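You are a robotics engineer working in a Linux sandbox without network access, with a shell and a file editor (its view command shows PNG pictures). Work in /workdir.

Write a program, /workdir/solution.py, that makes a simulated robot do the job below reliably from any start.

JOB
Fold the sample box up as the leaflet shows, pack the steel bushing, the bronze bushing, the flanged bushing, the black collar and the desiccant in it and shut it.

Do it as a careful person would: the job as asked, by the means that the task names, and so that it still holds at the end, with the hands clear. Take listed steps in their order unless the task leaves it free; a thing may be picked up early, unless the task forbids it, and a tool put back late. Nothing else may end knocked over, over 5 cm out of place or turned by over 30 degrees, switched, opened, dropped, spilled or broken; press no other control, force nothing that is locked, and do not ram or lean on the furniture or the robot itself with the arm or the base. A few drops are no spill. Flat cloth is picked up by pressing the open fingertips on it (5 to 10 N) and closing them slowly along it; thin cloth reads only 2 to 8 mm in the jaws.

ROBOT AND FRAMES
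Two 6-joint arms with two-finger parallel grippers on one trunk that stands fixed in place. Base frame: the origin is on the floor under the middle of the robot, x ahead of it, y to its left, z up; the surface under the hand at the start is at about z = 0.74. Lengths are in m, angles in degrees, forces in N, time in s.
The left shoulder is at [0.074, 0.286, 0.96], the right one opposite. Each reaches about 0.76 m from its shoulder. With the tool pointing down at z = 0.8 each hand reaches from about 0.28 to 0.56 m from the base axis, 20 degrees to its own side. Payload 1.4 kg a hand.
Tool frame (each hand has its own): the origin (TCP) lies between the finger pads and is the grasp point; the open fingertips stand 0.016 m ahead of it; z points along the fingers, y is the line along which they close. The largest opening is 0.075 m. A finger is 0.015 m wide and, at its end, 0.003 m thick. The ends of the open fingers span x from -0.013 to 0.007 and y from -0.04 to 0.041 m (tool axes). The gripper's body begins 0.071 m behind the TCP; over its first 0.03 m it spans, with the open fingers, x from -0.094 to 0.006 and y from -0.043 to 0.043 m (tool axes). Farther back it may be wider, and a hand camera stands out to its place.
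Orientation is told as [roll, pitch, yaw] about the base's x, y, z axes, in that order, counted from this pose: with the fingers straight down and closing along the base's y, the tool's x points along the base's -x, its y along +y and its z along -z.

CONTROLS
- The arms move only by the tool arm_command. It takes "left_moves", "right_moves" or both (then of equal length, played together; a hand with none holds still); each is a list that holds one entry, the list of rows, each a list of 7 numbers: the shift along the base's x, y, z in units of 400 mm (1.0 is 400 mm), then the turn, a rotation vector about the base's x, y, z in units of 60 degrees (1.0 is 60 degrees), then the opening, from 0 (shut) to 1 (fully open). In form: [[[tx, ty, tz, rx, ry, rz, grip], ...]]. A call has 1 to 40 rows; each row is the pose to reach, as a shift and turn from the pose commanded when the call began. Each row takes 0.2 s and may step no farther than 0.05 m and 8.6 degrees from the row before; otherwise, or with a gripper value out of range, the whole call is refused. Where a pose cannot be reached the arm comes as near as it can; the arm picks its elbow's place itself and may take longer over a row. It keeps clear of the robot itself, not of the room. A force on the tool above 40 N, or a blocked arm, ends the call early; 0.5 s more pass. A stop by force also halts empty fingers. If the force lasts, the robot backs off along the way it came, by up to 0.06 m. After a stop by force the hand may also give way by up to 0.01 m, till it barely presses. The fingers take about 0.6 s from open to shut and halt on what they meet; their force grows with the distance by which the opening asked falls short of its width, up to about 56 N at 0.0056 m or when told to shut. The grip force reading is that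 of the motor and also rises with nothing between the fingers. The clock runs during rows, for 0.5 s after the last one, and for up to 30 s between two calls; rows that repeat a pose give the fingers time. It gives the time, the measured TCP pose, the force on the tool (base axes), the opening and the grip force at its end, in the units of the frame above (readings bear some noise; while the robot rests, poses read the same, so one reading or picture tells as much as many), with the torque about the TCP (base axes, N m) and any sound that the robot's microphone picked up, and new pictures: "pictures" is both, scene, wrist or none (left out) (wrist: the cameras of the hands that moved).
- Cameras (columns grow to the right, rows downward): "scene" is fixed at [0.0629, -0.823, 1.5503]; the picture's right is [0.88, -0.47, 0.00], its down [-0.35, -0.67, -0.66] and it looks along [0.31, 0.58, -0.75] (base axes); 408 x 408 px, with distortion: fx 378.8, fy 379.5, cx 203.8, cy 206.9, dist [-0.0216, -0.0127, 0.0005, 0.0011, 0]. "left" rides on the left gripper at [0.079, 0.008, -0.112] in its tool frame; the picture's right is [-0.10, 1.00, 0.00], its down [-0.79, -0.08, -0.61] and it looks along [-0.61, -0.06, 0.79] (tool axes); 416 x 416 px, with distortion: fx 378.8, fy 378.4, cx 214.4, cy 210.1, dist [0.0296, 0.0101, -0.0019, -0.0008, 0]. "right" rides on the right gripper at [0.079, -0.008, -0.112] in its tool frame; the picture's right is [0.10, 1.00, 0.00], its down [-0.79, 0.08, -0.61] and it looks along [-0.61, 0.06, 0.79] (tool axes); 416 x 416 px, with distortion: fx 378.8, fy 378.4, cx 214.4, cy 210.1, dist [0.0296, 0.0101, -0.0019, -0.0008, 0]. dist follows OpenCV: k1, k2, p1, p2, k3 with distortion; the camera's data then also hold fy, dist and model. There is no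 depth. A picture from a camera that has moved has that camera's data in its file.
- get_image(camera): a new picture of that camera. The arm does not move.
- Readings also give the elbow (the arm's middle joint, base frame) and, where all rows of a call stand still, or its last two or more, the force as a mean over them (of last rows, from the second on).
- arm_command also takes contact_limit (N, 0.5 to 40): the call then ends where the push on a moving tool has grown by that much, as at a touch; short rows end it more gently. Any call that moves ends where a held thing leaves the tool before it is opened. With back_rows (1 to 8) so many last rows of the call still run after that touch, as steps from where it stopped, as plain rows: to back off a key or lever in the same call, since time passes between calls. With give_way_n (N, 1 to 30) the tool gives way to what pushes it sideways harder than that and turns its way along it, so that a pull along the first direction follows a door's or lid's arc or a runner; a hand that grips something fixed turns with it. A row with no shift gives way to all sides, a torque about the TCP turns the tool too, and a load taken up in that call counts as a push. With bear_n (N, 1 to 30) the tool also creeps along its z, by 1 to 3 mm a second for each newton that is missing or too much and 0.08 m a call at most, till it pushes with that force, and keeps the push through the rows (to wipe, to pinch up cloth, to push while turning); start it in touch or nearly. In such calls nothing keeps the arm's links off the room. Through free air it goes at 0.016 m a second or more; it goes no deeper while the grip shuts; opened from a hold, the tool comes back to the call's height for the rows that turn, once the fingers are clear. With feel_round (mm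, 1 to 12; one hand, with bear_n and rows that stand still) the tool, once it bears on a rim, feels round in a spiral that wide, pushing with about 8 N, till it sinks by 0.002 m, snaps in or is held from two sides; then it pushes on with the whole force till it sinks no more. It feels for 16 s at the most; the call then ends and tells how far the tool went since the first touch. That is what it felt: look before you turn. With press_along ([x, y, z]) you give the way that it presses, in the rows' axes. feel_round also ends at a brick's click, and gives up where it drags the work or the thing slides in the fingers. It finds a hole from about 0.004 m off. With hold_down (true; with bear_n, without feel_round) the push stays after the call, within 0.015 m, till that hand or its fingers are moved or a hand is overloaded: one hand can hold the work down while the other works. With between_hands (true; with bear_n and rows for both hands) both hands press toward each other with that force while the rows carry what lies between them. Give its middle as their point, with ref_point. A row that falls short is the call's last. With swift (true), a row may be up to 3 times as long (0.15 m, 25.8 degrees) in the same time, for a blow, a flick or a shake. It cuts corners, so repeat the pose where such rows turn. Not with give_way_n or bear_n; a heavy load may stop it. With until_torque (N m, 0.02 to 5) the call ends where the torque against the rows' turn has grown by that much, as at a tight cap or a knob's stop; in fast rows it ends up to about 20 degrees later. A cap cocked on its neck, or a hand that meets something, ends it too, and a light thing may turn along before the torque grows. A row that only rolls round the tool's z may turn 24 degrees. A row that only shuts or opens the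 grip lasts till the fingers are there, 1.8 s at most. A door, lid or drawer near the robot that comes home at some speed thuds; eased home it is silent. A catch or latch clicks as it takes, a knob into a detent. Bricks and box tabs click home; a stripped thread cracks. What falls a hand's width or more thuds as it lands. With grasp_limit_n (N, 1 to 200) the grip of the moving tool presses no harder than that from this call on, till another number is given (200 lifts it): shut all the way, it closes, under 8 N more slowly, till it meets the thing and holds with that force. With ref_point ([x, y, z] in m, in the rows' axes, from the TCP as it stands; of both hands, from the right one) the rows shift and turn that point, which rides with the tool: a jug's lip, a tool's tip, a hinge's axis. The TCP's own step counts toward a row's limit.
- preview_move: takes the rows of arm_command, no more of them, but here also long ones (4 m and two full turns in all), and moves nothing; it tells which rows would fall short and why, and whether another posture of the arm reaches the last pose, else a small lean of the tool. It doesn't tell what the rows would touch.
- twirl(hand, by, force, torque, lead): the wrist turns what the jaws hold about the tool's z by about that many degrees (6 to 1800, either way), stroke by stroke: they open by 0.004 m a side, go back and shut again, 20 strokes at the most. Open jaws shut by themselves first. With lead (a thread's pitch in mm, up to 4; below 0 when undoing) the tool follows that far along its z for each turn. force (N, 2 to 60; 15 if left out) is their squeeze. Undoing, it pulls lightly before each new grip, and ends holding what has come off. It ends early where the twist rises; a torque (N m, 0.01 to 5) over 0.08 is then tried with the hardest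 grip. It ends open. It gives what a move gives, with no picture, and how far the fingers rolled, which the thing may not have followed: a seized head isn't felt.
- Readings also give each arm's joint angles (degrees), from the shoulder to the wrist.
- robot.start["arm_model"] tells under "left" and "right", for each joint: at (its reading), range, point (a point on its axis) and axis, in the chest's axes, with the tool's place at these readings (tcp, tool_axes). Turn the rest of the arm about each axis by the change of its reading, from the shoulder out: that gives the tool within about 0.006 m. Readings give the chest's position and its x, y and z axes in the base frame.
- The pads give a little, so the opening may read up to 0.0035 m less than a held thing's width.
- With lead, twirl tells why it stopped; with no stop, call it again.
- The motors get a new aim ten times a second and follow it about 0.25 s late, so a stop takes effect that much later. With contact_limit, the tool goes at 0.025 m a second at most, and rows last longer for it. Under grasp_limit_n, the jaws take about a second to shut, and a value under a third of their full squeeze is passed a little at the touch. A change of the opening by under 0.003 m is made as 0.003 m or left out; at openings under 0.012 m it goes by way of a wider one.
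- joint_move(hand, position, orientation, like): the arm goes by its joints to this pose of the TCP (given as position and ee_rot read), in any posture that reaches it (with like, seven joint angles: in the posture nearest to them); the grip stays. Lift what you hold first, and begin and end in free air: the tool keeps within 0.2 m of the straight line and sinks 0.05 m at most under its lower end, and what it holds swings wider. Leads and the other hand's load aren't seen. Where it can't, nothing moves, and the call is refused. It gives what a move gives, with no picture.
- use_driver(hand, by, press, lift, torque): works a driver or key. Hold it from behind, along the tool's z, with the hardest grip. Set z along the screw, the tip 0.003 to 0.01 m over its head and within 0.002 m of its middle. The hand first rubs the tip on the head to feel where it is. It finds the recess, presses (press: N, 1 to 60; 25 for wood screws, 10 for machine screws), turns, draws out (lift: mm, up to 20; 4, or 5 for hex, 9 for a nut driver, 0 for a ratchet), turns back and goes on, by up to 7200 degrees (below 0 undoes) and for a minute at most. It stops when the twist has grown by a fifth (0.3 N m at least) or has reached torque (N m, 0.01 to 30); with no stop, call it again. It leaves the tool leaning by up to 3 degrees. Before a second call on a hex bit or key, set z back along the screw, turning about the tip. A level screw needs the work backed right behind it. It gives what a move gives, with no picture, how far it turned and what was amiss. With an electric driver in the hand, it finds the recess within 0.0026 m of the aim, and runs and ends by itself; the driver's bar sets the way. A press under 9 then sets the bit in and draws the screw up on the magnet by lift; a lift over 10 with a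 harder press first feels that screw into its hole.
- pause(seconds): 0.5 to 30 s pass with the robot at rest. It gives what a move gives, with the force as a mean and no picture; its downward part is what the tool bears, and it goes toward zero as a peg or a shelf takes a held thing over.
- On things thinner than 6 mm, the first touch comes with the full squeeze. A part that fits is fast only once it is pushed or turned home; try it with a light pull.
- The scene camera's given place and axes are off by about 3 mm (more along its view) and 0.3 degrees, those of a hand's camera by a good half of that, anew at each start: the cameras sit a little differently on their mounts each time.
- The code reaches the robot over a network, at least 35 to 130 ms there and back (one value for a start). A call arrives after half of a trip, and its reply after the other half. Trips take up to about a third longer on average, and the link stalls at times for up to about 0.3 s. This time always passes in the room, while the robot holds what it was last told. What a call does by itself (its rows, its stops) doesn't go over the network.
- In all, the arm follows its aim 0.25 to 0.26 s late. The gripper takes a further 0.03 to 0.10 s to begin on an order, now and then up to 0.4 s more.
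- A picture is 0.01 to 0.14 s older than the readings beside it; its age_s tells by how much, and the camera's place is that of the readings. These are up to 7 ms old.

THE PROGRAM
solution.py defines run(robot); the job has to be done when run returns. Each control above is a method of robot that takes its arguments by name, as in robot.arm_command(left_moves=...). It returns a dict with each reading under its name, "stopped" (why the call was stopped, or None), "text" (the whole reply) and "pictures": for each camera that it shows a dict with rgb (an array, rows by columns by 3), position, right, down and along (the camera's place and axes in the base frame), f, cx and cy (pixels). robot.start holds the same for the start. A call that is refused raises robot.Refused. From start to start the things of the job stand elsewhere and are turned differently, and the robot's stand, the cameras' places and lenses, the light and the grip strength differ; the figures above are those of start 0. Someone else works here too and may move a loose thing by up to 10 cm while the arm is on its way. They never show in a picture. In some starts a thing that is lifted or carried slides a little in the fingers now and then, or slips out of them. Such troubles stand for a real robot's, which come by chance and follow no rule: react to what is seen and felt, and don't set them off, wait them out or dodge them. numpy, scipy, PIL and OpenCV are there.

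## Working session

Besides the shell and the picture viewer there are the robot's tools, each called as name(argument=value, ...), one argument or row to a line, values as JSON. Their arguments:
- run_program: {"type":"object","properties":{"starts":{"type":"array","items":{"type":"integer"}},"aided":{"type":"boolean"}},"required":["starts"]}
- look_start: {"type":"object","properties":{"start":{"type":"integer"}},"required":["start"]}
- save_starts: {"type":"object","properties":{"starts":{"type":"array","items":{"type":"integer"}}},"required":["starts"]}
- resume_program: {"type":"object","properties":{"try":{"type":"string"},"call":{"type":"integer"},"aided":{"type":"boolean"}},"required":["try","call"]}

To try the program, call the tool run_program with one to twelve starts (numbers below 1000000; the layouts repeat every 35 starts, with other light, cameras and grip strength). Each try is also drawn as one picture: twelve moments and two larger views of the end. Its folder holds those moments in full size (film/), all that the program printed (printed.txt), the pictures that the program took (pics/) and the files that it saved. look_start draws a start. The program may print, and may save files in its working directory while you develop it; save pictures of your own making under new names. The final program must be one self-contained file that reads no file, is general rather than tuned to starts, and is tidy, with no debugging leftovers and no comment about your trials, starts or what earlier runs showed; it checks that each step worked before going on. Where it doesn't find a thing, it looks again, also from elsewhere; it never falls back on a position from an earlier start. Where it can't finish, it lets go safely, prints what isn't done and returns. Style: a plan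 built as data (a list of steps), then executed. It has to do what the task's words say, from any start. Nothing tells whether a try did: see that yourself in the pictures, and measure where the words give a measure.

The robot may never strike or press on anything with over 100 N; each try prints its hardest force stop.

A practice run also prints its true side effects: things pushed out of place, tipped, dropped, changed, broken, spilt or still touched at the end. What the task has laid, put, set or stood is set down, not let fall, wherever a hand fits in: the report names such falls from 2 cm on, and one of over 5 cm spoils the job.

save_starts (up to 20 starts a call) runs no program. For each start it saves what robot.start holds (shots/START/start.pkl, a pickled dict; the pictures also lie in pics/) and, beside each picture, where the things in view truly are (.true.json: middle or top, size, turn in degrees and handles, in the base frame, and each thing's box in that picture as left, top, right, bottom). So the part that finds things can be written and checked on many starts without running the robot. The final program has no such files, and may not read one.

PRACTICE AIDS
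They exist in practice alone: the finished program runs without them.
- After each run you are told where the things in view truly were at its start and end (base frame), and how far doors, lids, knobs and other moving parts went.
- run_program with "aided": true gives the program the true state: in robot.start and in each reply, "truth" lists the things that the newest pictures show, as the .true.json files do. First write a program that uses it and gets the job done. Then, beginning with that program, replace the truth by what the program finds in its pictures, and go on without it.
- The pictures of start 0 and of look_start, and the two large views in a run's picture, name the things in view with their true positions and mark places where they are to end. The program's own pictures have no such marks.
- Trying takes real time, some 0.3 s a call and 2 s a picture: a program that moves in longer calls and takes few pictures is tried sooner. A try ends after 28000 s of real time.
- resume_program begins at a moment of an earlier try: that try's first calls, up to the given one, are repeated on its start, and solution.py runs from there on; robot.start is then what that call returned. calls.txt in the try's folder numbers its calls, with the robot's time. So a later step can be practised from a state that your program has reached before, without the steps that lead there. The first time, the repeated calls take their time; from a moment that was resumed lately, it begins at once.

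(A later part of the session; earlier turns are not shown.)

```bash
cd /workdir && sed -n 108,200p runs/111_start68/log.txt | cut -c1-220
```

```text
2209 18 raise the back wall call 769 
2213   see#86 r1 mis0.01  d-1,-3,-0.4
2270   see#87 r2 mis0.01  d-4,-3,0.4 at 411,-231,0 top=87~4/82? in=93~4/97? bk=39~1/40 lid=1~2/-0
2272 19 press the front wall home call 792 
2282   see#88 r1 mis0.01  d-2,-2,-0.4
2305   see#89 r2 mis0.03  d-2,-2,-0.2 at 411,-231,0 fr=88~1/89 top=89~3/82 in=90~3/97
2306 20 pack the steel bushing call 807 
2313   part#90 r steel 1,1 moved 3
2335   part#91 r steel -1,0 moved 5
2336 21 pack the bronze bushing call 825 
2345   part#92 l bronz -1,0 moved 0
2365   part#93 l bronz -1,-2 moved 7
2376   part#94 r bronz -1,-1 moved 0
2396   part#95 r bronz -1,-2 moved 5
2397 22 pack the flanged bushing call 862 
2401   part#96 r flang 0,-1 moved 1
2429   part#97 r flang -1,0 moved 22
2442   parts#98 r3 steel:-1,-1 bronz:-2,-1 flang:-1,0 black:- desic:-
2444 23 pack the black collar call 890 
2453   part#99 l black -1,1 moved 1
2474   part#100 l black 0,-2 moved 2
2485   part#101 r black 0,-1 moved 1
2505   part#102 r black -1,0 moved 2
2506 24 pack the desiccant call 927 
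2512   part#103 r desic 1,0 moved 4
2530   cut ['f', 'pack', 'carry'] stopped in row 2 (right hand): the force on the tool passed its limit at 40 N (the readings are from after the stop); the commanded pose is now the me
2554   parts#104 r3 steel:-1,-1 bronz:-1,-1 flang:-1,-1 black:0,0 desic:-
2570   parts#105 l1 desic:-
2573   parts#106 l2 desic:0,0
2579   parts#107 l3 desic:0,0
2586   parts#108 l4 desic:0,0
2592   parts#109 l5 desic:0,0
2602   part#110 r desic 1,0 moved 1
2620   cut ['f', 'pack', 'carry'] stopped in row 2 (right hand): the force on the tool passed its limit at 40 N (the readings are from after the stop); the commanded pose is now the me
2644   parts#111 r3 steel:-1,-1 bronz:-2,-2 flang:-1,-2 black:0,0 desic:-
2659   parts#112 l1 desic:-3,0
2662   parts#113 l2 desic:-3,0
2666   parts#114 l3 desic:-3,0
2672   parts#115 l4 desic:-3,0
2679   parts#116 l5 desic:-3,0
2690   part#117 r desic 0,2 moved 3
2708   cut ['f', 'pack', 'carry'] stopped in row 2 (right hand): the force on the tool passed its limit at 42 N (the readings are from after the stop); the commanded pose is now the me
2731   parts#118 r3 steel:0,0 bronz:-2,-1 flang:-1,-2 black:0,-1 desic:-
2747   parts#119 l1 desic:0,1
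2751   parts#120 l2 desic:0,1
2754   parts#121 l3 desic:0,1
2763   parts#122 l4 desic:0,1
2767   parts#123 l5 desic:0,1
2780   part#124 r desic 0,0 moved 2
2798   cut ['f', 'pack', 'carry'] stopped in row 2 (right hand): the force on the tool passed its limit at 41 N (the readings are from after the stop); the commanded pose is now the me
2822   parts#125 r3 steel:-1,-1 bronz:-1,-2 flang:0,-3 black:0,-1 desic:-
2836   parts#126 l1 desic:-2,2
2840   parts#127 l2 desic:-2,2
2844   parts#128 l3 desic:-2,2
2847   parts#129 l4 desic:-2,2
2852   parts#130 l5 desic:-2,2
2862   part#131 r desic 1,0 moved 4
2880   cut ['f', 'pack', 'carry'] stopped in row 2 (right hand): the force on the tool passed its limit at 40 N (the readings are from after the stop); the commanded pose is now the me
2903   parts#132 r3 steel:0,-1 bronz:-2,-1 flang:-2,-3 black:0,-1 desic:-
2920   parts#133 l1 desic:-2,9
2931   parts#134 l2 desic:-2,9
2939   parts#135 l3 desic:-2,9
2947   parts#136 l4 desic:-2,9
2951   parts#137 l5 desic:-2,9
2957   part#138 r desic -
2971   parts#139 r3 steel:0,-1 bronz:-2,-2 flang:0,-2 black:0,-1 desic:-
2987   parts#140 l1 desic:0,-1
2991   parts#141 l2 desic:0,-1
2996   parts#142 l3 desic:0,-1
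3003   parts#143 l4 desic:0,-1
3008   parts#144 l5 desic:0,-1
3013   part#145 r desic -2,-1 moved 2
3029   cut ['f', 'pack', 'carry'] stopped in row 2 (right hand): the force on the tool passed its limit at 43 N (the readings are from after the stop); the commanded pose is now the me
3049   parts#146 r3 steel:-1,-1 bronz:-1,-1 flang:-1,-2 black:0,-1 desic:-
3064   parts#147 l1 desic:-1,2
3068   parts#148 l2 desic:-1,2
3071   parts#149 l3 desic:-1,2
3077   parts#150 l4 desic:-1,2
3084   parts#151 l5 desic:-1,2
3094   part#152 r desic 0,-1 moved 3
3114   part#153 r desic -
3126   parts#154 r3 steel:-1,-1 bronz:-1,-1 flang:-1,-2 black:0,-1 desic:-1,0
3128 25 check the contents call 1201 
3141   parts#155 r3 steel:-1,-2 bronz:-1,-2 flang:-1,-3 black:0,-1 desic:0,-1
3143 26 shut the lid call 1208 
3152   see#156 r2 mis0.61 REJECT d34,51,24.3 at 375,-283,-23 bk=39~1/29
3177   see#157 r3 mis0.05  d-5,-1,-1.1 at 375,-283,-23 top=88~3/91 bk=39~1/29
3197   TROUBLE the left hand has missed the front wall
3228   see#158 r3 mis0.21 REJECT d-25,-34,-0.1 at 394,-250,-24 bk=39~1/29 lid=1~2/-2
3243   see#159 r4 mis0.09  d-3,-1,-1.2 at 394,-250,-24 top=87~3/91 bk=38~1/29
3260   see#160 r2 mis0.11  d-4,-1,-1.2 at 394,-250,-24 top=87~3/91 bk=37~1/29 lid=2~1/-2
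3283   TROUBLE the left hand has missed the front wall
3318   see#161 r3 mis0.25 REJECT d-24,-34,-0.4 at 414,-217,-25 top=87~3/91 bk=37~1/27 lid=2~1/-2
```

```bash
cd /workdir && cat p0_head.py p1_arm.py dev.py
```

```text
"""Folds the sample box from its flat blank, packs the five parts and shuts the lid."""
import contextlib
import copy
import functools
import re
from collections import namedtuple

import cv2
import numpy as np
from scipy.optimize import linear_sum_assignment
from scipy.spatial.transform import Rotation as Rot

X, Y, Z = np.eye(3)
MM = 0.001
TABLE = 0.74
DOWN = np.diag([-1., 1, -1])
TIP = np.array([0, 0, 0.016])
OPEN = 75.
NONE = np.zeros(3)


class Trouble(Exception):
    """A step cannot go on."""


class Stopped(Trouble):
    """The robot ended a move early, on the way to the way point with this number."""

    def __init__(self, why, way_point):
        super().__init__(why)
        self.way_point = way_point


def cos(deg): return np.cos(np.radians(deg))
def sin(deg): return np.sin(np.radians(deg))
def unit(v): return np.asarray(v, float) / np.linalg.norm(v)
def angle_of(x, y): return np.degrees(np.arctan2(y, x))
def rotvec(R): return Rot.from_matrix(R).as_rotvec()
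def from_rpy(rpy): return Rot.from_euler('xyz', rpy, degrees=True).as_matrix() @ DOWN
def to_rpy(R): return Rot.from_matrix(R @ DOWN).as_euler('xyz', degrees=True)


def about(a, rad):
    """Rotation about the unit axis a."""
    K = np.array([[0, -a[2], a[1]], [a[2], 0, -a[0]], [-a[1], a[0], 0]])
    return np.eye(3) + np.sin(rad) * K + (1 - np.cos(rad)) * K @ K


def turn(axis, deg): return about(unit(axis), np.radians(deg))
def facing(heading, tilt): return turn(Z, heading) @ turn(Y, -tilt) @ DOWN
def above(w, mm, **more): return dict(w, p=w['p'] + mm * MM * Z, **more)
def drawn_back(w, mm, **more): return dict(w, p=w['p'] - mm * MM * w['R'][:, 2], **more)


# ---------------------------------------------------------------- arms

LAG = np.radians([0.3, 1.25, 0.7, 0.9, 0.7, 0.7])      # friction keeps a joint this far behind its aim
PLAY = np.radians([0.15, 0.04, 0.04, 0.07, 0.1, 0.06])  # backlash between motor and link
HOME = np.radians([0, 32, 70, 78, 90, 0])              # in this posture the TCP is about where it is read, whatever the offsets
STIFF = np.array([80, 80, 80, 10, 10, 10.])            # N m per radian
STRAIGHT = np.radians(17)                              # the elbow's reading with the arm stretched out
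MAX_LEAD = 0.09                                        # m; an aim much farther ahead counts as a blocked arm
HULL = MM * np.array([(x, y, z) for x in (-94, 6) for y in (-43, 43) for z in (-87, -117)]
                     + [(x, y, z) for x, z in ((62, -138), (98, -113), (112, -133), (75, -160)) for y in (-25, 25)])


class Arm:
    """Kinematics of one arm. Poses are those of the point between the fingertips."""
    JOINTS = [0, 1, 3, 4, 5, 6]

    def __init__(self, start, hand):
        model, chest = start['arm_model'][hand], np.array(start['chest position'])
        pick = lambda key: np.array(model[key])[self.JOINTS]
        self.hand = hand
        self.zero, self.range = np.radians(pick('at')), np.radians(pick('range'))
        self.range[2, 0] = STRAIGHT
        self.points = pick('point') + chest
        self.axes = np.array([unit(a) for a in pick('axis')])
        self.tcp = np.array(model['tcp']) + chest
        self.tool = Rot.from_matrix(np.array(model['tool_axes']).T).as_matrix()
        self.home, _, points, axes = self.chain(HOME)
        self.levers = np.cross(axes, self.home - points)
        self.calibrate(np.zeros(6), NONE)
        self.q, self.side = self.zero.copy(), np.zeros(6)
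        self.read(start)
        self.grip = self.width
        self.forget(self.q)

    def calibrate(self, offset, stray):
        self.offset, self.shift = offset.copy(), stray + self.home - self.chain(HOME + offset)[0]

    def forget(self, aim):
        self.aim, self.goal, self.push, self.push_at, self.moment = aim.copy(), None, np.zeros(3), 0., np.zeros(3)

    def chain(self, q):
        """TCP, tool axes, and each joint's point and axis."""
        R, t, points, axes = np.eye(3), np.zeros(3), [], []
        for p, a, d in zip(self.points, self.axes, q - self.zero):
            points.append(R @ p + t)
            axes.append(R @ a)
            Q = about(a, d)
            t, R = t + R @ (p - Q @ p), R @ Q
        return R @ self.tcp + t, R @ self.tool, np.array(points), np.array(axes)

    def solve(self, tcp, R, q):
        """Joint angles near q for a TCP pose, and what is left of the error."""
        for _ in range(40):
            p, Q, points, axes = self.chain(q)
            e = np.r_[tcp - p, 0.2 * rotvec(R @ Q.T)]
            if np.linalg.norm(e) < 1e-5:
                break
            J = np.vstack([np.cross(axes, p - points).T, 0.2 * axes.T])
            d = np.linalg.solve(J.T @ J + 1e-5 * np.eye(6), J.T @ e)
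            q = np.clip(q + d * min(1, 0.4 / np.abs(d).max()), *self.range.T)
        return q, np.linalg.norm(e)

    def spine(self, q):
        """Points along the arm's links and its hand."""
        tcp, _, points, _ = self.chain(q)
        knots = [*points[[0, 2, 3, 5]], tcp]
        return np.vstack([np.linspace(a, b, 8) for a, b in zip(knots, knots[1:])])

    def true_chain(self, q):
        tcp, R, points, axes = self.chain(q)
        return tcp + self.shift, R, points + self.shift, axes

    def true_solve(self, p, R, q):
        return self.solve(p - R @ TIP - self.shift, R, q)

    def read(self, reply):
        get = lambda key: reply[f'{self.hand}_{key}']
        self.readings = np.array(get('joint angles'))
        q = self.solve(np.array(get('position')), from_rpy(get('ee_rot')), np.radians(self.readings[self.JOINTS]))[0]
        self.side = np.clip(self.side + (q - self.q) / np.radians(0.3), -1, 1)
        self.q, self.width, self.force = q, get('grip_width') / MM, np.array(get('contact_force'))

    def bias(self, q):
        """True minus read joint angles: the offsets and the wrist's sag under its own weight."""
        p, R, P, A = self.chain(q)
        moment = np.cross(6.9 * (p + R @ [-0.04, 0, -0.10] - P[3]) + 3.9 * (P[5] - P[3]) + 2.2 * (P[4] - P[3]), -Z)
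        return self.offset + np.radians(0.6) * (A[3] @ moment) * np.eye(6)[3]

    def true_q(self):
        return self.q + self.bias(self.q) - PLAY * self.side

    def pose(self):
        p, R = self.true_chain(self.true_q())[:2]
        return p + R @ TIP, R

    def bearing(self, p):
        return angle_of(*(p[:2] - self.points[0][:2]))

    def seed(self, p):
        """An elbow-up posture facing p."""
        return np.radians([self.bearing(p) * self.axes[0][2], 50, 70, 60, 90, 0])

    def posture(self, w):
        return self.true_solve(w['p'], w['R'], self.seed(w['p']))[0]

    def reach(self, poses):
        """How many of the poses the arm can pass through, clear of its limits, its mount and the table."""
        q = self.seed(poses[0]['p'])
        for n, w in enumerate(poses):
            q, miss = self.true_solve(w['p'], w['R'], q)
            read = q - self.offset
            margin = np.minimum(read - self.range[:, 0], self.range[:, 1] - read).min()
            wrist = np.linalg.norm((self.chain(q)[2][3] - self.points[0])[:2])
            low = (w['p'] + HULL @ w['R'].T)[:, 2].min()
            if miss > MM or margin < np.radians(4) or wrist < 0.215 or low < TABLE + 0.008:
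                return n
        return len(poses)

    def plan(self, way, step, twist):
        """Joint aims for way points. The aims lead by the friction lag and by the give that yields the push asked for."""
        p, R = self.goal or self.pose()
        grip, push, at, moment = self.grip, self.push, self.push_at, self.moment
        q = self.true_solve(p, R, self.true_q())[0]
        read, side, rows = q - self.bias(q), self.side.copy(), []
        for number, w in enumerate(way):
            p1, R1, grip1 = np.array(w.get('p', p), float), w.get('R', R), w.get('grip', grip)
            push1, at1, moment1 = np.array(w.get('push', push), float), w.get('at', at), np.array(w.get('moment', moment), float)
            d = rotvec(R1 @ R.T)
            n = int(np.ceil(max(w.get('rows', 1), np.linalg.norm(p1 - p) / step, np.degrees(np.linalg.norm(d)) / twist)))
            for f in np.arange(1, n + 1) / n:
                pk, Rk = p + (p1 - p) * f, Rot.from_rotvec(d * f).as_matrix() @ R
                q, miss = self.true_solve(pk, Rk, q)
                if miss > 2 * MM and not w.get('rough'):
                    raise Trouble(f'the {self.hand} arm does not reach {pk.round(3)}')
                last, read = read, q - self.bias(q)
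                side = np.clip(side + (read - last) / np.radians(0.1), -1, 1)
                points, axes = self.true_chain(q)[2:]
                torque = np.cross(axes, pk + Rk[:, 1] * (at + (at1 - at) * f) * MM - points) @ (push + (push1 - push) * f)
                give = (torque + axes @ (moment + (moment1 - moment) * f)) / STIFF
                give /= max(1, np.linalg.norm(give @ np.cross(axes, pk - Rk @ TIP - points)) / MAX_LEAD)
                rows.append((read + (LAG + PLAY) * side + give, grip + (grip1 - grip) * f if w.get('ramp') else grip1, number))
            p, R, grip, push, at, moment = p1, R1, grip1, push1, at1, moment1
        self.goal, self.push, self.push_at, self.moment, self.wanted = (p, R), push, at, moment, read
        return rows

    def trim(self):
        """An aim that takes out what is left between the wanted and the read joint angles."""
        e, lead = self.wanted + PLAY * self.side - self.q, self.aim - self.q
        nudge = np.where(lead * e > 0, self.aim + e, self.q + e + LAG * np.sign(e))
        return [(np.where(np.abs(e) > np.radians(0.12), nudge, self.q + 0.5 * lead), self.grip, 0)] * 2


class Hand:
    """Moves one arm of the robot through way points: dicts of p, R, grip (mm), push (N), at (mm along the jaws), rows."""

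    def __init__(self, job, name):
        self.job, self.robot, self.name = job, job.robot, name
        self.arm, self.adrift = Arm(job.robot.start, name), True

    def send(self, rows, **options):
        arm, fine, q0 = self.arm, [], self.arm.aim
        for q, grip, number in rows:
            q = np.clip(q, arm.range[:, 0] + 0.01, arm.range[:, 1] - 0.01)
            (p0, R0), (p1, R1) = arm.chain(q0)[:2], arm.chain(q)[:2]
            n = int(max(np.linalg.norm(p1 - p0) / 0.045, np.degrees(np.linalg.norm(rotvec(R1 @ R0.T))) / 8)) + 1
            fine += [(q0 + (q - q0) * k / n, grip, number) for k in range(1, n + 1)]
            q0 = q
        for i in range(0, len(fine), 40):
            p0, R0 = arm.chain(arm.aim)[:2]
            moves = []
            for q, grip, _ in fine[i:i + 40]:
                p, R = arm.chain(q)[:2]
                moves.append([*((p - p0) / 0.4).tolist(), *(np.degrees(rotvec(R @ R0.T)) / 60).tolist(),
                              float(np.clip(grip / OPEN, 0, 1))])
            arm.aim, arm.grip = q, grip
            reply = self.job.take(self.robot.arm_command(**{self.name + '_moves': [moves]}, **options))
            cut = reply['stopped'] or next((reply[k] for k in reply if 'reach' in k), None)
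            if cut:
                arm.forget(arm.q)
                self.adrift = True
                if reply['stopped']:
                    for other in self.job.hands.values():
                        other.resume()
                row = re.search(r'row (\d+)', str(cut))
                last = min(i + int(row[1]) if row else i + 1, len(fine)) - 1
                if 'would meet' in str(cut):
                    self.send(fine[max(0, last - 4):max(0, last - 1)][::-1])
                raise Stopped(cut, fine[last][2])

    def resume(self):
        """A stop makes both hands let off; one that was bearing on something takes that up again."""
        arm = self.arm
        arm.aim, self.adrift = arm.q.copy(), True
        if arm.push.any():
            self.move(dict(rows=3))

    def move(self, *way, settle=0, step=0.03, twist=6, **options):
        rows = self.arm.plan(way, step, twist)
        self.send(rows + rows[-1:] * (3 if settle else 0), **options)
        for _ in range(settle):
            self.send(self.arm.trim())

    def persist(self, *way, **options):
        """A move at the card that goes on where the card slides off the fingers, and after a single jolt."""
        arm, full, jolts = self.arm, [], 0
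        state = dict(self.here(), grip=arm.grip, push=arm.push, at=arm.push_at, moment=arm.moment)
        for w in way:
            state.update({key: w[key] for key in state if key in w})
            full.append({**w, **state})
        for _ in range(5):
            try:
                return self.move(*full, **options)
            except Stopped as stop:
                jolts += 'held thing' not in str(stop)
                if jolts > 1:
                    raise
                full = full[stop.way_point:]

    def bear(self, w, force, at=0):
        """Touches down gently at the way point, then presses down with that force."""
        self.persist(dict(w, rows=3), dict(push=-4 * Z, at=at, rows=4), dict(push=-force * Z, rows=3))

    def anchor(self):
        """Makes the commanded pose known again, by a small absolute move."""
        arm = self.arm
        p, R = arm.chain(arm.q)[:2]
        p = p + 5 * MM * Z
        with contextlib.suppress(self.robot.Refused):
            self.job.take(self.robot.joint_move(hand=self.name, position=p.tolist(), orientation=to_rpy(R).tolist(),
                                                like=arm.readings.tolist()))
            arm.forget(arm.solve(p, R, arm.q)[0])
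            self.adrift = False

    def here(self):
        return dict(zip('pR', self.arm.goal or self.arm.pose()))

    def travel(self, w, height=60, settle=0):
        """Goes to a way point by the joints, at least so high (mm) and as much higher as it takes to pass over everything."""
        arm, start, grip = self.arm, self.here(), w.get('grip', self.arm.grip)
        q0, q1, path = arm.true_q(), arm.posture(w), []
        for f in np.linspace(0, 1, int(np.abs(q1 - q0).max() / 0.08) + 2)[1:-1]:
            p, R = arm.true_chain(q0 + (q1 - q0) * f)[:2]
            path.append(dict(p=p + R @ TIP, R=R, grip=grip, rough=True))
        path = [dict(start, push=NONE, moment=NONE, rough=True), *path, dict(p=w['p'], R=w['R'], grip=grip, rough=True)]
        for level in TABLE + np.arange(height, 280, 15) * MM:
            way = [above(v, max(0, level - v['p'][2]) / MM) for v in path]
            if all(self.job.room(v, max(grip, arm.width)) > 11 for v in way[1:-1]):
                break
        if self.adrift:
            self.move(way[0])
            self.anchor()
        self.move(*way, w, step=0.04, twist=7.5, settle=settle)

    def choose(self, options, poses):
        """The first of the options with which the most of its poses are in reach, and how many these are."""
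        best = -1, None
        for option in options:
            way = poses(option)
            n = self.arm.reach(way)
            if n > best[0]:
                best = n, option
            if n == len(way):
                break
        return best[::-1]

    def jaws(self, width, force=None):
        """Opens or shuts the fingers where the hand stands, till they rest."""
        options = dict(grasp_limit_n=force) if force else {}
        for _ in range(4):
            before = self.arm.width
            try:
                self.send([(self.arm.aim, width, 0)], **options)
            except Stopped as stop:
                if 'short by' not in str(stop):
                    raise
            if abs(self.arm.width - before) < 1.5 or abs(self.arm.width - width) < 3.5:
                break

    def pinch(self, force, low, high, what):
        self.jaws(0, force)
        if not low < self.arm.width < high:
            raise Trouble(f'the {self.name} hand has missed the {what}')

    def wait(self, seconds):
        self.job.take(self.robot.pause(seconds=seconds))



# ================================================================ DEV ONLY
import pickle, time, traceback, os
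np.set_printoptions(precision=1,suppress=True,linewidth=200)
TN={'right side':'near side','left side':'far side','right front ear':'near front ear','left front ear':'far front ear','right back ear':'near back ear','left back ear':'far back ear','front wall':'front','wall top':'top','inner wall':'inner','back wall':'back','lid':'lid','right lid wing':'near wing','left lid wing':'far wing','lid flap':'flap'}
SHORT={'near side':'ns','far side':'fs','near front ear':'nfe','far front ear':'ffe','near back ear':'nbe','far back ear':'fbe','front':'fr','top':'top','inner':'in','back':'bk','lid':'lid','near wing':'nw','far wing':'fw','flap':'fl'}
TRUE=Box(); TRUE.tilt=0; TRUE.parts={}; TRUE.seen=[]; TRUE.time=0; LOG=[]; SEEN=[]; T0=time.process_time()
def log(*a):
    with open('log.txt','a') as f: print('%4d'%TRUE.time,*a,file=f)
def truth_into(box,things):
    d={x['name']:x for x in things or []}; box.seen=[]
    box.parts.update({n:(np.array(d[n]['centre']),d[n].get('tilt')) for n in PARTS if n in d})
    for k,v in TN.items():
        if 'sample box '+k in d: box.angle[v]=d['sample box '+k]['now']; box.seen.append(v)
    if 'sample box' not in d: return
    box.tilt=d['sample box']['tilt']; A=[[0,0]];B=[d['sample box']['centre'][:2]]
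    for k,v in {'back wall':[0,-.0816],'front wall':[0,.0816],'right side':[-.0965,0],'left side':[.0965,0]}.items():
        if 'sample box '+k in d: A.append(v);B.append(d['sample box '+k]['pivot'][:2])
    A=np.array(A)@[1,1j];B=np.array(B)@[1,1j]
    r=np.sum((B-B.mean())*np.conj(A-A.mean())) if len(A)>2 else np.exp(1j*np.radians(d['sample box']['yaw']-180))
    r/=abs(r); t=B.mean()-r*A.mean(); box.origin=np.array([t.real,t.imag,TABLE]); box.yaw=np.degrees(np.angle(r))
def state(box,names=None):
    return '|%.0f %.0f %.1f %d| '%(*box.origin[:2]*1000,box.yaw,getattr(box,'tilt',0))+' '.join('%s=%.0f'%(SHORT[k],box.angle[k]) for k in (names or HINGES) if names or abs(box.angle[k])>1.5)
class Spy:
    def __init__(s,robot): s.r,s.start,s.Refused,s.n=robot,robot.start,robot.Refused,0
    def __getattr__(s,name):
        def call(**k):
            s.n+=1; r=getattr(s.r,name)(**k); TRUE.time=r.get('time_s',TRUE.time); truth_into(TRUE,r.get('truth'))
            if r.get('heard'): log('  heard',r['heard'])
            cut=r.get('stopped') or next((r[x] for x in r if 'reach' in x),None)
            if cut: log('  cut',[f.name for f in traceback.extract_stack()[-6:-3]],str(cut)[:150])
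            if name=='arm_command':
                h='left' if 'left_moves' in k else 'right'; job=s.job; b=TRUE if 'truth' in r else job.box
                with open('trace.txt','a') as f: print(s.n,'%.0f'%TRUE.time,h[0],'/'.join('%s:%d'%(x.name,x.lineno) for x in [y for y in traceback.extract_stack()[-7:-2] if y.name not in('move','persist','send','attempt','f','run','fold_up')][-2:]),job.box.local(np.array(r[h+'_position'])).round().astype(int),'w%.1f g%.0f'%(r[h+'_grip_width']*1000,r[h+'_grasp_force']),np.round(r[h+'_contact_force']).astype(int),state(b),file=f)
            return r
        return call
_digest,_spot,_attempt,_view,_choose=Job.digest,Job.spot_parts,attempt,Job.view,Hand.choose
def dev_view(job,name):
    pic=job.robot.get_image(camera=name)['pictures'][name]; v=View(name,pic,job.arms)
    v.record=(name,dict(pic,rgb=cv2.imencode('.png',pic['rgb'])[1]),{h:(a.q.copy(),a.side.copy(),a.width) for h,a in job.arms.items()}); return v
def dev_digest(job,views):
    x,cov,doubts=job.sight.get(),job.sight.cov.copy(),dict(job.doubts); got=[]; up=job.sight.update
    job.sight.update=lambda *a:got.append(up(*a)) or got[0]
    ok=_digest(job,views); del job.sight.update; b=job.box
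    SEEN.append(dict(t=TRUE.time,x=x,cov=cov,doubts=doubts,views=[v.record for v in views],after=job.sight.get(),true=(TRUE.origin,TRUE.yaw,dict(TRUE.angle),list(TRUE.seen))))
    names=[n for n in HINGES if n in doubts or (n in TRUE.seen and abs(b.angle[n]-TRUE.angle[n])>3)] if len(views)>1 else []
    log('  see#%d'%(len(SEEN)-1),views[0].name[0]+str(len(views)),'mis%.2f'%got[0],'' if ok else 'REJECT','d%d,%d,%.1f'%(*((b.origin-TRUE.origin)[:2]*1000).round(),b.yaw-TRUE.yaw) if TRUE.seen else state(b,['lid']),
        *(['at %d,%d,%d'%(*TRUE.origin[:2]*1000,TRUE.yaw)] if names else []),*['%s=%.0f~%.0f/%.0f%s'%(SHORT[n],b.angle[n],np.degrees(np.sqrt(job.sight.cov.diagonal()[48+HINGES.index(n)])),TRUE.angle[n],'' if n in TRUE.seen else '?') for n in names])
    return ok
def dev_spot(job,views,names,floor=TABLE):
    f=_spot(job,views,names,floor)
    SEEN.append(dict(t=TRUE.time,x=job.sight.get(),views=[v.record for v in views[-3:]],names=names,floor=floor,parts=dict(TRUE.parts)))
    log('  parts#%d'%(len(SEEN)-1),views[0].name[0]+str(len(views)),*['%s:%s'%(n[:5],'%d,%d'%tuple((f[n]-(TRUE.parts[n][0][:2] if n in TRUE.parts else 0))*1000) if n in f else '-') for n in names]); return f
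_sp=Job.sight_part
def dev_sp(job,hand,name,xy,floor=0):
    v=job.view(hand.name); job.view=lambda n:v; f=_sp(job,hand,name,xy,floor); del job.view
    SEEN.append(dict(t=TRUE.time,x=job.sight.get(),views=[v.record],names=[name],floor=TABLE+floor*MM,parts=dict(TRUE.parts)))
    log('  part#%d'%(len(SEEN)-1),hand.name[0],name[:5],'-' if f is None else '%d,%d moved %d'%(*(f-(TRUE.parts[name][0][:2] if name in TRUE.parts else 0))*1000,np.linalg.norm(f-xy)*1000)); return f
Job.sight_part=dev_sp
def dev_choose(hand,options,poses):
    o,n=_choose(hand,options,poses); m=len(poses(o))
    if n<m: log('  reach',o,n,m)
    return o,n
Job.view,Job.digest,Job.spot_parts,Hand.choose=dev_view,dev_digest,dev_spot,dev_choose
_take=Job.take; JOINT=[]
def dev_take(job,reply):
    r=_take(job,reply)
    JOINT.append((job.robot.n,[f.name for f in traceback.extract_stack()[-5:-1]],{h:dict(aim=a.aim.copy(),q=a.q.copy(),wanted=getattr(a,'wanted',a.q).copy(),side=a.side.copy(),push=a.push.copy(),tip=job.box.local(a.pose()[0]),goal=job.box.local(a.goal[0]) if a.goal else None,offset=a.offset.copy()) for h,a in job.arms.items()})); return r
Job.take=dev_take
def dump(job): return dict(adrift={h:a.adrift for h,a in job.hands.items()},arms={h:dict(a.__dict__) for h,a in job.arms.items()},box=dict(job.box.__dict__),errors=job.sight.errors,cov=job.sight.cov,true=dict(TRUE.__dict__),job={k:getattr(job,k) for k in('parts','doubts','heard','table_edge','packed')})
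def run(robot):
    first=0; robot=Spy(robot)
    if RESUME:
        folder,first=RESUME; robot.start=pickle.load(open(folder+'/start.pkl','rb')); S=pickle.load(open(f'{folder}/state{first}.pkl','rb'))
    pickle.dump(robot.start,open('start.pkl','wb')); truth_into(TRUE,robot.start.get('truth')); job=robot.job=Job(robot)
    if RESUME:
        for h,a in job.arms.items(): a.__dict__.update(S['arms'][h]); job.hands[h].adrift=S.get('adrift',{}).get(h,True)
        job.box.__dict__.update(S['box']); job.sight.errors,job.sight.cov=S['errors'],S['cov']; job.__dict__.update(S['job']); TRUE.__dict__.update(S['true']); robot.n=S['n']
    def logged(step):
        def f(job,*a):
            try: return step(job,*a)
            except (Trouble,robot.Refused) as e: log('  TROUBLE',str(e)[:200]); print('%d:'%number,str(e)[:90]); raise
        return f
    try:
        for number,(title,step,*arguments) in list(enumerate(PLAN))[first:LAST+1]:
            job.take(robot.pause(seconds=0.5)); pickle.dump(dict(dump(job),n=robot.n),open(f'state{number}.pkl','wb')); log(number,title,'call',robot.n,'edge %.3f'%job.table_edge if number==3 else '')
            g=globals(); wrapped=logged(step); keep=g[step.__name__]
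            if step.__name__ in('find_blank','calibrate'): g[step.__name__]=wrapped
            trouble=_attempt(job,wrapped,arguments,TRIES); g[step.__name__]=keep
            if trouble: print('FAILED',number,title); break
        else:
            job.take(robot.pause(seconds=0.5)); pickle.dump(dict(dump(job),n=robot.n),open(f'state{number+1}.pkl','wb')); log(number+1,'end call',robot.n)
    finally:
        pickle.dump(SEEN,open('seen.pkl','wb')); pickle.dump(JOINT,open('joint.pkl','wb')); print('t%d cpu%d'%(TRUE.time,time.process_time()-T0),state(TRUE if TRUE.seen else job.box))
```

```bash
cd /workdir && cat p4_job.py && awk '$1>=927 && $1<=960' runs/111_start68/trace.txt | cut -c1-130
```

```text
# ---------------------------------------------------------------- the work place

PARK = {'left': np.array([0.27, 0.33, 0.93]), 'right': np.array([0.30, -0.42, 0.93])}
CAMERA = np.array([0.079, 0, -0.128])                  # from the fingertips, in tool axes
STAND = 0.5, 0.08                                      # a looking hand keeps off the leaflet's stand, beyond this x and right of this y


@functools.lru_cache
def hand_points(width):
    """Points on the surface of a hand, in tool axes from between the fingertips."""
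    heights, backs, thicknesses = np.transpose(FINGER)
    points = [(x, s * (width / 2 + y), -h) for h in (0, 8, 16, 24, 34, 44, 54, 66, 78) for s in (-1, 1)
              for x in np.linspace(6, np.interp(h, heights, backs), 2 + h // 12) for y in (0, np.interp(h, heights, thicknesses))]
    points += [(x, y, z) for x in np.linspace(-94, 6, 9) for y in np.linspace(-43, 43, 8) for z in (-87, -117)]
    points += [(x, y, z) for x in (62, 76, 90, 105) for y in (-24, -8, 8, 24) for z in (-118, -138, -160)]
    return np.array(points) * MM


class Job:
    """The robot's hands and what is known of the box and the parts."""

    def __init__(self, robot):
        self.robot, self.box, self.parts, self.doubts, self.heard = robot, Box(), {}, {}, ''
        self.hands = {name: Hand(self, name) for name in PARK}
        self.left, self.right = self.hands.values()
        self.arms = {name: hand.arm for name, hand in self.hands.items()}
        self.sight = Sight(self.arms, self.box)
        self.first_views = {name: View(name, picture, self.arms) for name, picture in robot.start['pictures'].items()}
        self.table_edge, self.packed = 0., []

    def take(self, reply):
        for arm in self.arms.values():
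            arm.read(reply)
        self.heard += str(reply.get('heard', ''))
        return reply

    def view(self, name):
        return View(name, self.robot.get_image(camera=name)['pictures'][name], self.arms)

    def other(self, hand):
        return self.left if hand is self.right else self.right

    def park(self, hand):
        if np.linalg.norm(hand.arm.pose()[0] - PARK[hand.name]) > 0.04:
            hand.travel(dict(p=PARK[hand.name], R=DOWN), height=85)

    def alone(self, hand):
        self.park(self.other(hand))
        return hand

    def room(self, w, width, skip=None):
        """How far (mm) a hand at this way point stays from the box's panels and the parts."""
        return self.gap(w['p'] + hand_points(round(width)) @ w['R'].T, skip)

    def gap(self, points, skip=None):
        gaps = []
        for name, (R, t) in self.box.frames().items():
            if name != 'base':
                local = (points - t) @ R
                gaps.append(np.linalg.norm(local - np.clip(local, SLABS[name].min(0), SLABS[name].max(0)), axis=1).min() / MM)
        for name, xy in self.parts.items():
            if name != skip:
                beside = np.linalg.norm(points[:, :2] - xy, axis=1) / MM - PARTS[name].diameter / 2
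                over = (points[:, 2] - TABLE) / MM - PARTS[name].height - CARD
                gaps.append(np.hypot(np.maximum(beside, 0), np.maximum(over, 0)).min())
        return min(gaps)

    def apart(self, hand, w):
        """Whether an arm at this way point keeps well off the other one where that is parked."""
        arm, other = hand.arm, self.other(hand).arm
        parked = other.spine(other.posture(dict(p=PARK[other.hand], R=DOWN)))
        return np.linalg.norm(arm.spine(arm.posture(w))[:, None] - parked, axis=2).min() > 0.18

    def viewpoints(self, hand, target, distance):
        """The poses in reach from which the hand's camera has the target in clear view."""
        arm = hand.arm
        for swing, tilt in [(s, t) for t in (0, 22) for s in (0, 50, -50, 95, -95)] + [(0, -18), (0, 36)]:
            R = facing(arm.bearing(target) + swing, tilt)
            w = dict(p=target - R @ (distance * SIGHTLINE + CAMERA), R=R, grip=OPEN)
            if (w['p'][0] < STAND[0] or w['p'][1] > STAND[1]) and w['p'][2] > TABLE + 0.055:
                if self.room(w, OPEN) > 20 and self.gap(w['p'] + CAMERA[None] @ R.T) > 100 and arm.reach([w]) and self.apart(hand, w):
                    yield w

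    def view_from(self, hand, w):
        hand.travel(dict(w, rows=2))
        return self.view(hand.name)

    def imagine(self, hand, w):
        """The view that the hand's camera would have from a way point."""
        view = copy.copy(self.first_views[hand.name])
        view.q = hand.arm.posture(w) - hand.arm.offset
        self.sight.place(view)
        return view

    def telling_views(self, hand, count, distances=(0.25,)):
        """Pictures of the box from where they tell the most."""
        panels = ['base', *list(self.doubts)[:2]] if self.doubts else ['base', 'top', 'lid', 'near side', 'far side']
        corners = dict(zip(PANELS, self.box.corners()))
        poses = [w for name in panels for d in distances for w in self.viewpoints(hand, corners[name].mean(0), d)]
        if not poses:
            raise Trouble(f'the {hand.name} hand cannot look at the box')
        return [self.view_from(hand, poses[k]) for k in self.sight.best_views([self.imagine(hand, w) for w in poses], count)]

    def expect(self, shift, spin, hinges=None):
        """Notes what a move should do: the box may slip (mm, degrees), and hinges end at (angle, lowest, highest)."""
        self.sight.loosen(shift, spin)
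        for name, (angle, low, high) in (hinges or {}).items():
            self.doubts[name] = low, high
            self.sight.settle(name, angle, (high - low) / 4)

    def digest(self, views):
        """Takes in pictures of the box, unless they don't show it near where it was."""
        state, cov = self.sight.get(), self.sight.cov.copy()
        for view in views:
            self.sight.place(view)
            for name in self.packed:
                fill(view.free, view.project([*self.parts[name], TABLE] + AROUND), 0)
        if self.sight.update(views, self.doubts) < 0.11:
            return True
        self.sight.set(state)
        self.sight.cov = cov
        return False

    def search(self, hand, swing=48):
        """Looks for the box all over the table: with the scene camera, and if that isn't enough with a hand's too."""
        views, spots = [self.view('scene')], [np.array([0.44, y, TABLE]) for y in (-0.2, -0.4, 0)]
        while self.sight.find_box(views, swing) < 0.4:
            if not spots:
                raise Trouble('the box is not to be seen')
            views += [self.view_from(hand, w) for w in list(self.viewpoints(hand, spots.pop(0), 0.34))[:2]]
        self.sight.loosen(20, 6)
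        self.sight.update(views)

    def look(self, hand, count=2):
        """Measures where the box is and how far its hinges are folded."""
        if not self.digest(self.telling_views(hand, count)):
            self.search(hand)
            if not self.digest(self.telling_views(hand, count + 1)):
                raise Trouble('the box does not look as it should')
        self.doubts = {}

    def arrive(self, hand, pose, height=60):
        """Brings the hand to pose(), which goes with the box, and makes sure from there that the box is still in place."""
        for _ in range(3):
            w = pose()
            hand.travel(w, height, settle=1)
            self.sight.loosen(1, 0.3)
            if not self.digest([self.view(hand.name)]):
                self.search(hand)
                self.look(hand)
            elif np.linalg.norm(pose()['p'] - w['p']) < 8 * MM:
                return hand.move(pose())
        raise Trouble('the box does not stay where it was seen')

    def in_box(self, xy):
        return (np.abs(self.box.local([*xy, TABLE])[:2]) < (95, 80)).all()

    def spot_parts(self, views, names, floor=TABLE):
        """The places of those of the named parts that the pictures show, in the box or outside it as floor tells."""
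        spots = []
        for view in views:
            self.sight.place(view)
            for score, name, xy in view.rings(names, *view.field(floor), floor):
                if self.in_box(xy) == (floor > TABLE):
                    near = [spot for spot in spots if np.linalg.norm(next(iter(spot.values()))[1] - xy) < 0.02]
                    spots += [] if near else [{}]
                    spot = (near or spots[-1:])[0]
                    spot[name] = max(spot.get(name, (0, xy)), (score, xy), key=lambda entry: entry[0])
        scores = np.array([[spot.get(name, (0,))[0] for spot in spots] for name in names]).reshape(len(names), -1)
        pairs = zip(*linear_sum_assignment(scores, maximize=True))
        return {names[i]: spots[j][names[i]][1] for i, j in pairs if scores[i, j] > 0.42}

    def sight_part(self, hand, name, xy, floor=0):
        """Where a part near xy stands for this hand, or None. How large it looks tells how far away it is."""
        view = self.view(hand.name)
        self.sight.place(view)
        found = [(score, spot) for height in range(-8, 7, 2)
                 for score, _, spot in view.rings([name], xy, 0.055, TABLE + (floor + height) * MM) if np.linalg.norm(spot - xy) < 0.035]
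        best, at = max(found, default=(0, xy), key=lambda entry: entry[0])
        if best > 0.42:
            return np.mean([spot for score, spot in found if score > best - 0.06 and np.linalg.norm(spot - at) < 0.015], 0)
        return None

    def survey(self):
        """Looks over the table, each time where it is least well seen so far, till all parts that are not yet packed are found."""
        names, views, found = [name for name in PARTS if name not in self.packed], [], {}
        cells = np.mgrid[0.24:0.77:0.02, -0.5:0.45:0.02, TABLE:1].reshape(3, -1).T
        targets = np.mgrid[0.3:0.75:0.1, -0.4:0.45:0.13, TABLE:1].reshape(3, -1).T + np.random.uniform(-0.03, 0.03) * (X + Y)
        poses = [(hand, w) for hand in (self.right, self.left) for target in targets for w in self.viewpoints(self.alone(hand), target, 0.35)]
        clear = np.array([self.imagine(hand, w).clarity(cells) for hand, w in poses])
        need = np.where(cells[:, 1] > self.box.origin[1] + 0.12, 1, 0.05)
        while len(views) < (5 if len(found) == len(names) else 16):
            k = np.argmax(clear @ need)
            need, clear[k] = need * (1 - 0.85 * clear[k]), 0
            views.append(self.view_from(self.alone(poses[k][0]), poses[k][1]))
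            found = self.spot_parts(views, names)
        self.parts = {**{name: self.parts[name] for name in self.packed}, **found}

    def let_go(self):
        """Opens both hands and takes them clear of the work."""
        for hand in (self.right, self.left):
            if self.room(hand.here(), hand.arm.width) < 20 or hand.arm.pose()[0][2] < TABLE + 0.05:
                with contextlib.suppress(Trouble, self.robot.Refused):
                    hand.arm.forget(hand.arm.aim)
                    hand.persist(dict(grip=min(OPEN, hand.arm.width + 16), rows=4, rough=True))
                    hand.persist(above(drawn_back(hand.here(), 45), 15, rough=True))
        for hand in (self.right, self.left, self.right):
            with contextlib.suppress(Trouble, self.robot.Refused):
                self.park(hand)
928 2512 r carry:1645/travel:306 [-25 318  46] w62.2 g0 [-5 -6  0] |376 -284 -23.8 0| fr=90 top=81 in=98 bk=29 lid=-2 fl=77 ns=89 
929 2513 r carry:1645/travel:306 [-21 317  51] w62.2 g0 [ -7 -10   1] |376 -284 -23.8 0| fr=90 top=81 in=98 bk=29 lid=-2 fl=77 ns=
931 2515 r pack:1734/carry:1654 [-21 323  23] w62.2 g0 [-2 -2  2] |376 -284 -23.8 0| fr=90 top=81 in=98 bk=29 lid=-2 fl=77 ns=89 n
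932 2516 r pack:1734/carry:1654 [-20 320  18] w62.2 g0 [-5 -6  2] |376 -284 -23.8 0| fr=90 top=81 in=98 bk=29 lid=-2 fl=77 ns=89 n
933 2518 r carry:1656/jaws:326 [-20 321  18] w36.6 g37 [-2 -3  3] |376 -284 -23.8 0| fr=90 top=81 in=98 bk=29 lid=-2 fl=77 ns=89 n
934 2519 r carry:1656/jaws:326 [-20 321  18] w36.6 g36 [-2 -2  3] |376 -284 -23.8 0| fr=90 top=81 in=98 bk=29 lid=-2 fl=77 ns=89 n
935 2520 r carry:1656/jaws:326 [-20 321  18] w36.6 g37 [-2 -2  3] |376 -284 -23.8 0| fr=90 top=81 in=98 bk=29 lid=-2 fl=77 ns=89 n
936 2520 r pinch:334/jaws:326 [-20 321  18] w36.6 g37 [-2 -2  3] |376 -284 -23.8 0| fr=90 top=81 in=98 bk=29 lid=-2 fl=77 ns=89 nf
937 2527 r carry:1663/travel:306 [-53  34  88] w36.6 g36 [ 5  3 -1] |376 -284 -23.8 0| fr=90 top=81 in=98 bk=29 lid=-2 fl=77 ns=89
938 2528 r carry:1663/travel:306 [-55  33  88] w36.6 g36 [-1  0 -1] |376 -284 -23.8 0| fr=90 top=81 in=98 bk=29 lid=-2 fl=77 ns=89
939 2530 r pack:1734/carry:1664 [-53  31  63] w36.6 g36 [-1 -1 25] |376 -284 -23.8 0| fr=89 top=84 in=95 bk=29 lid=-2 fl=77 ns=89 
940 2531 r pack:1734/carry:1664 [-53  32  64] w36.6 g37 [-1 -1 10] |376 -284 -24.0 0| fr=89 top=88 in=92 bk=29 lid=-2 fl=77 ns=89 
941 2532 r carry:1667/travel:304 [-59  31  78] w36.6 g36 [-1  0 -3] |376 -284 -24.0 0| fr=89 top=88 in=92 bk=29 lid=-2 fl=77 ns=89
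943 2539 r carry:1667/travel:306 [-20 322  20] w36.6 g36 [0 0 1] |376 -284 -23.8 0| fr=89 top=88 in=92 bk=29 lid=-2 fl=77 ns=89 nf
944 2540 r carry:1668/jaws:326 [-19 323  20] w45.9 g0 [ 0 -1  1] |376 -284 -23.8 0| fr=89 top=88 in=92 bk=29 lid=-2 fl=77 ns=89 nf
945 2541 r pack:1734/carry:1669 [-17 323  64] w45.9 g0 [-1  0 -2] |376 -284 -23.8 0| fr=89 top=88 in=92 bk=29 lid=-2 fl=77 ns=89 n
946 2545 r view_from:916/travel:306 [-18  -3 135] w74.7 g0 [6 1 0] |376 -284 -24.0 0| fr=89 top=88 in=92 bk=29 lid=-2 fl=77 ns=89 
948 2549 r view_from:916/travel:306 [-10 -17 134] w74.7 g0 [ 6  1 -1] |376 -284 -23.8 0| fr=89 top=88 in=92 bk=29 lid=-2 fl=77 ns=
950 2555 r view_from:916/travel:306 [-17  16 137] w74.7 g0 [ 1  0 -2] |376 -284 -23.8 0| fr=89 top=88 in=92 bk=29 lid=-2 fl=77 ns=
952 2562 r park:876/travel:306 [-111 -187  208] w74.7 g0 [ 4 -1  0] |376 -284 -23.9 0| fr=89 top=88 in=92 bk=29 lid=-2 fl=77 ns=89
953 2565 l view_from:916/travel:304 [-134  566  206] w67.3 g0 [2 0 0] |376 -284 -23.9 0| fr=89 top=88 in=92 bk=29 lid=-2 fl=77 ns=
955 2570 l view_from:916/travel:306 [ 32 426 210] w75.1 g0 [-7  2 -2] |376 -284 -23.9 0| fr=89 top=88 in=92 bk=29 lid=-2 fl=77 ns=
957 2574 l view_from:916/travel:306 [-71 364 208] w75.1 g0 [ 6 -2  2] |376 -284 -23.9 0| fr=89 top=88 in=92 bk=29 lid=-2 fl=77 ns=
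959 2580 l view_from:916/travel:306 [-128  403  213] w75.1 g0 [ 1 -1  1] |376 -284 -23.9 0| fr=89 top=88 in=92 bk=29 lid=-2 fl=77 
```

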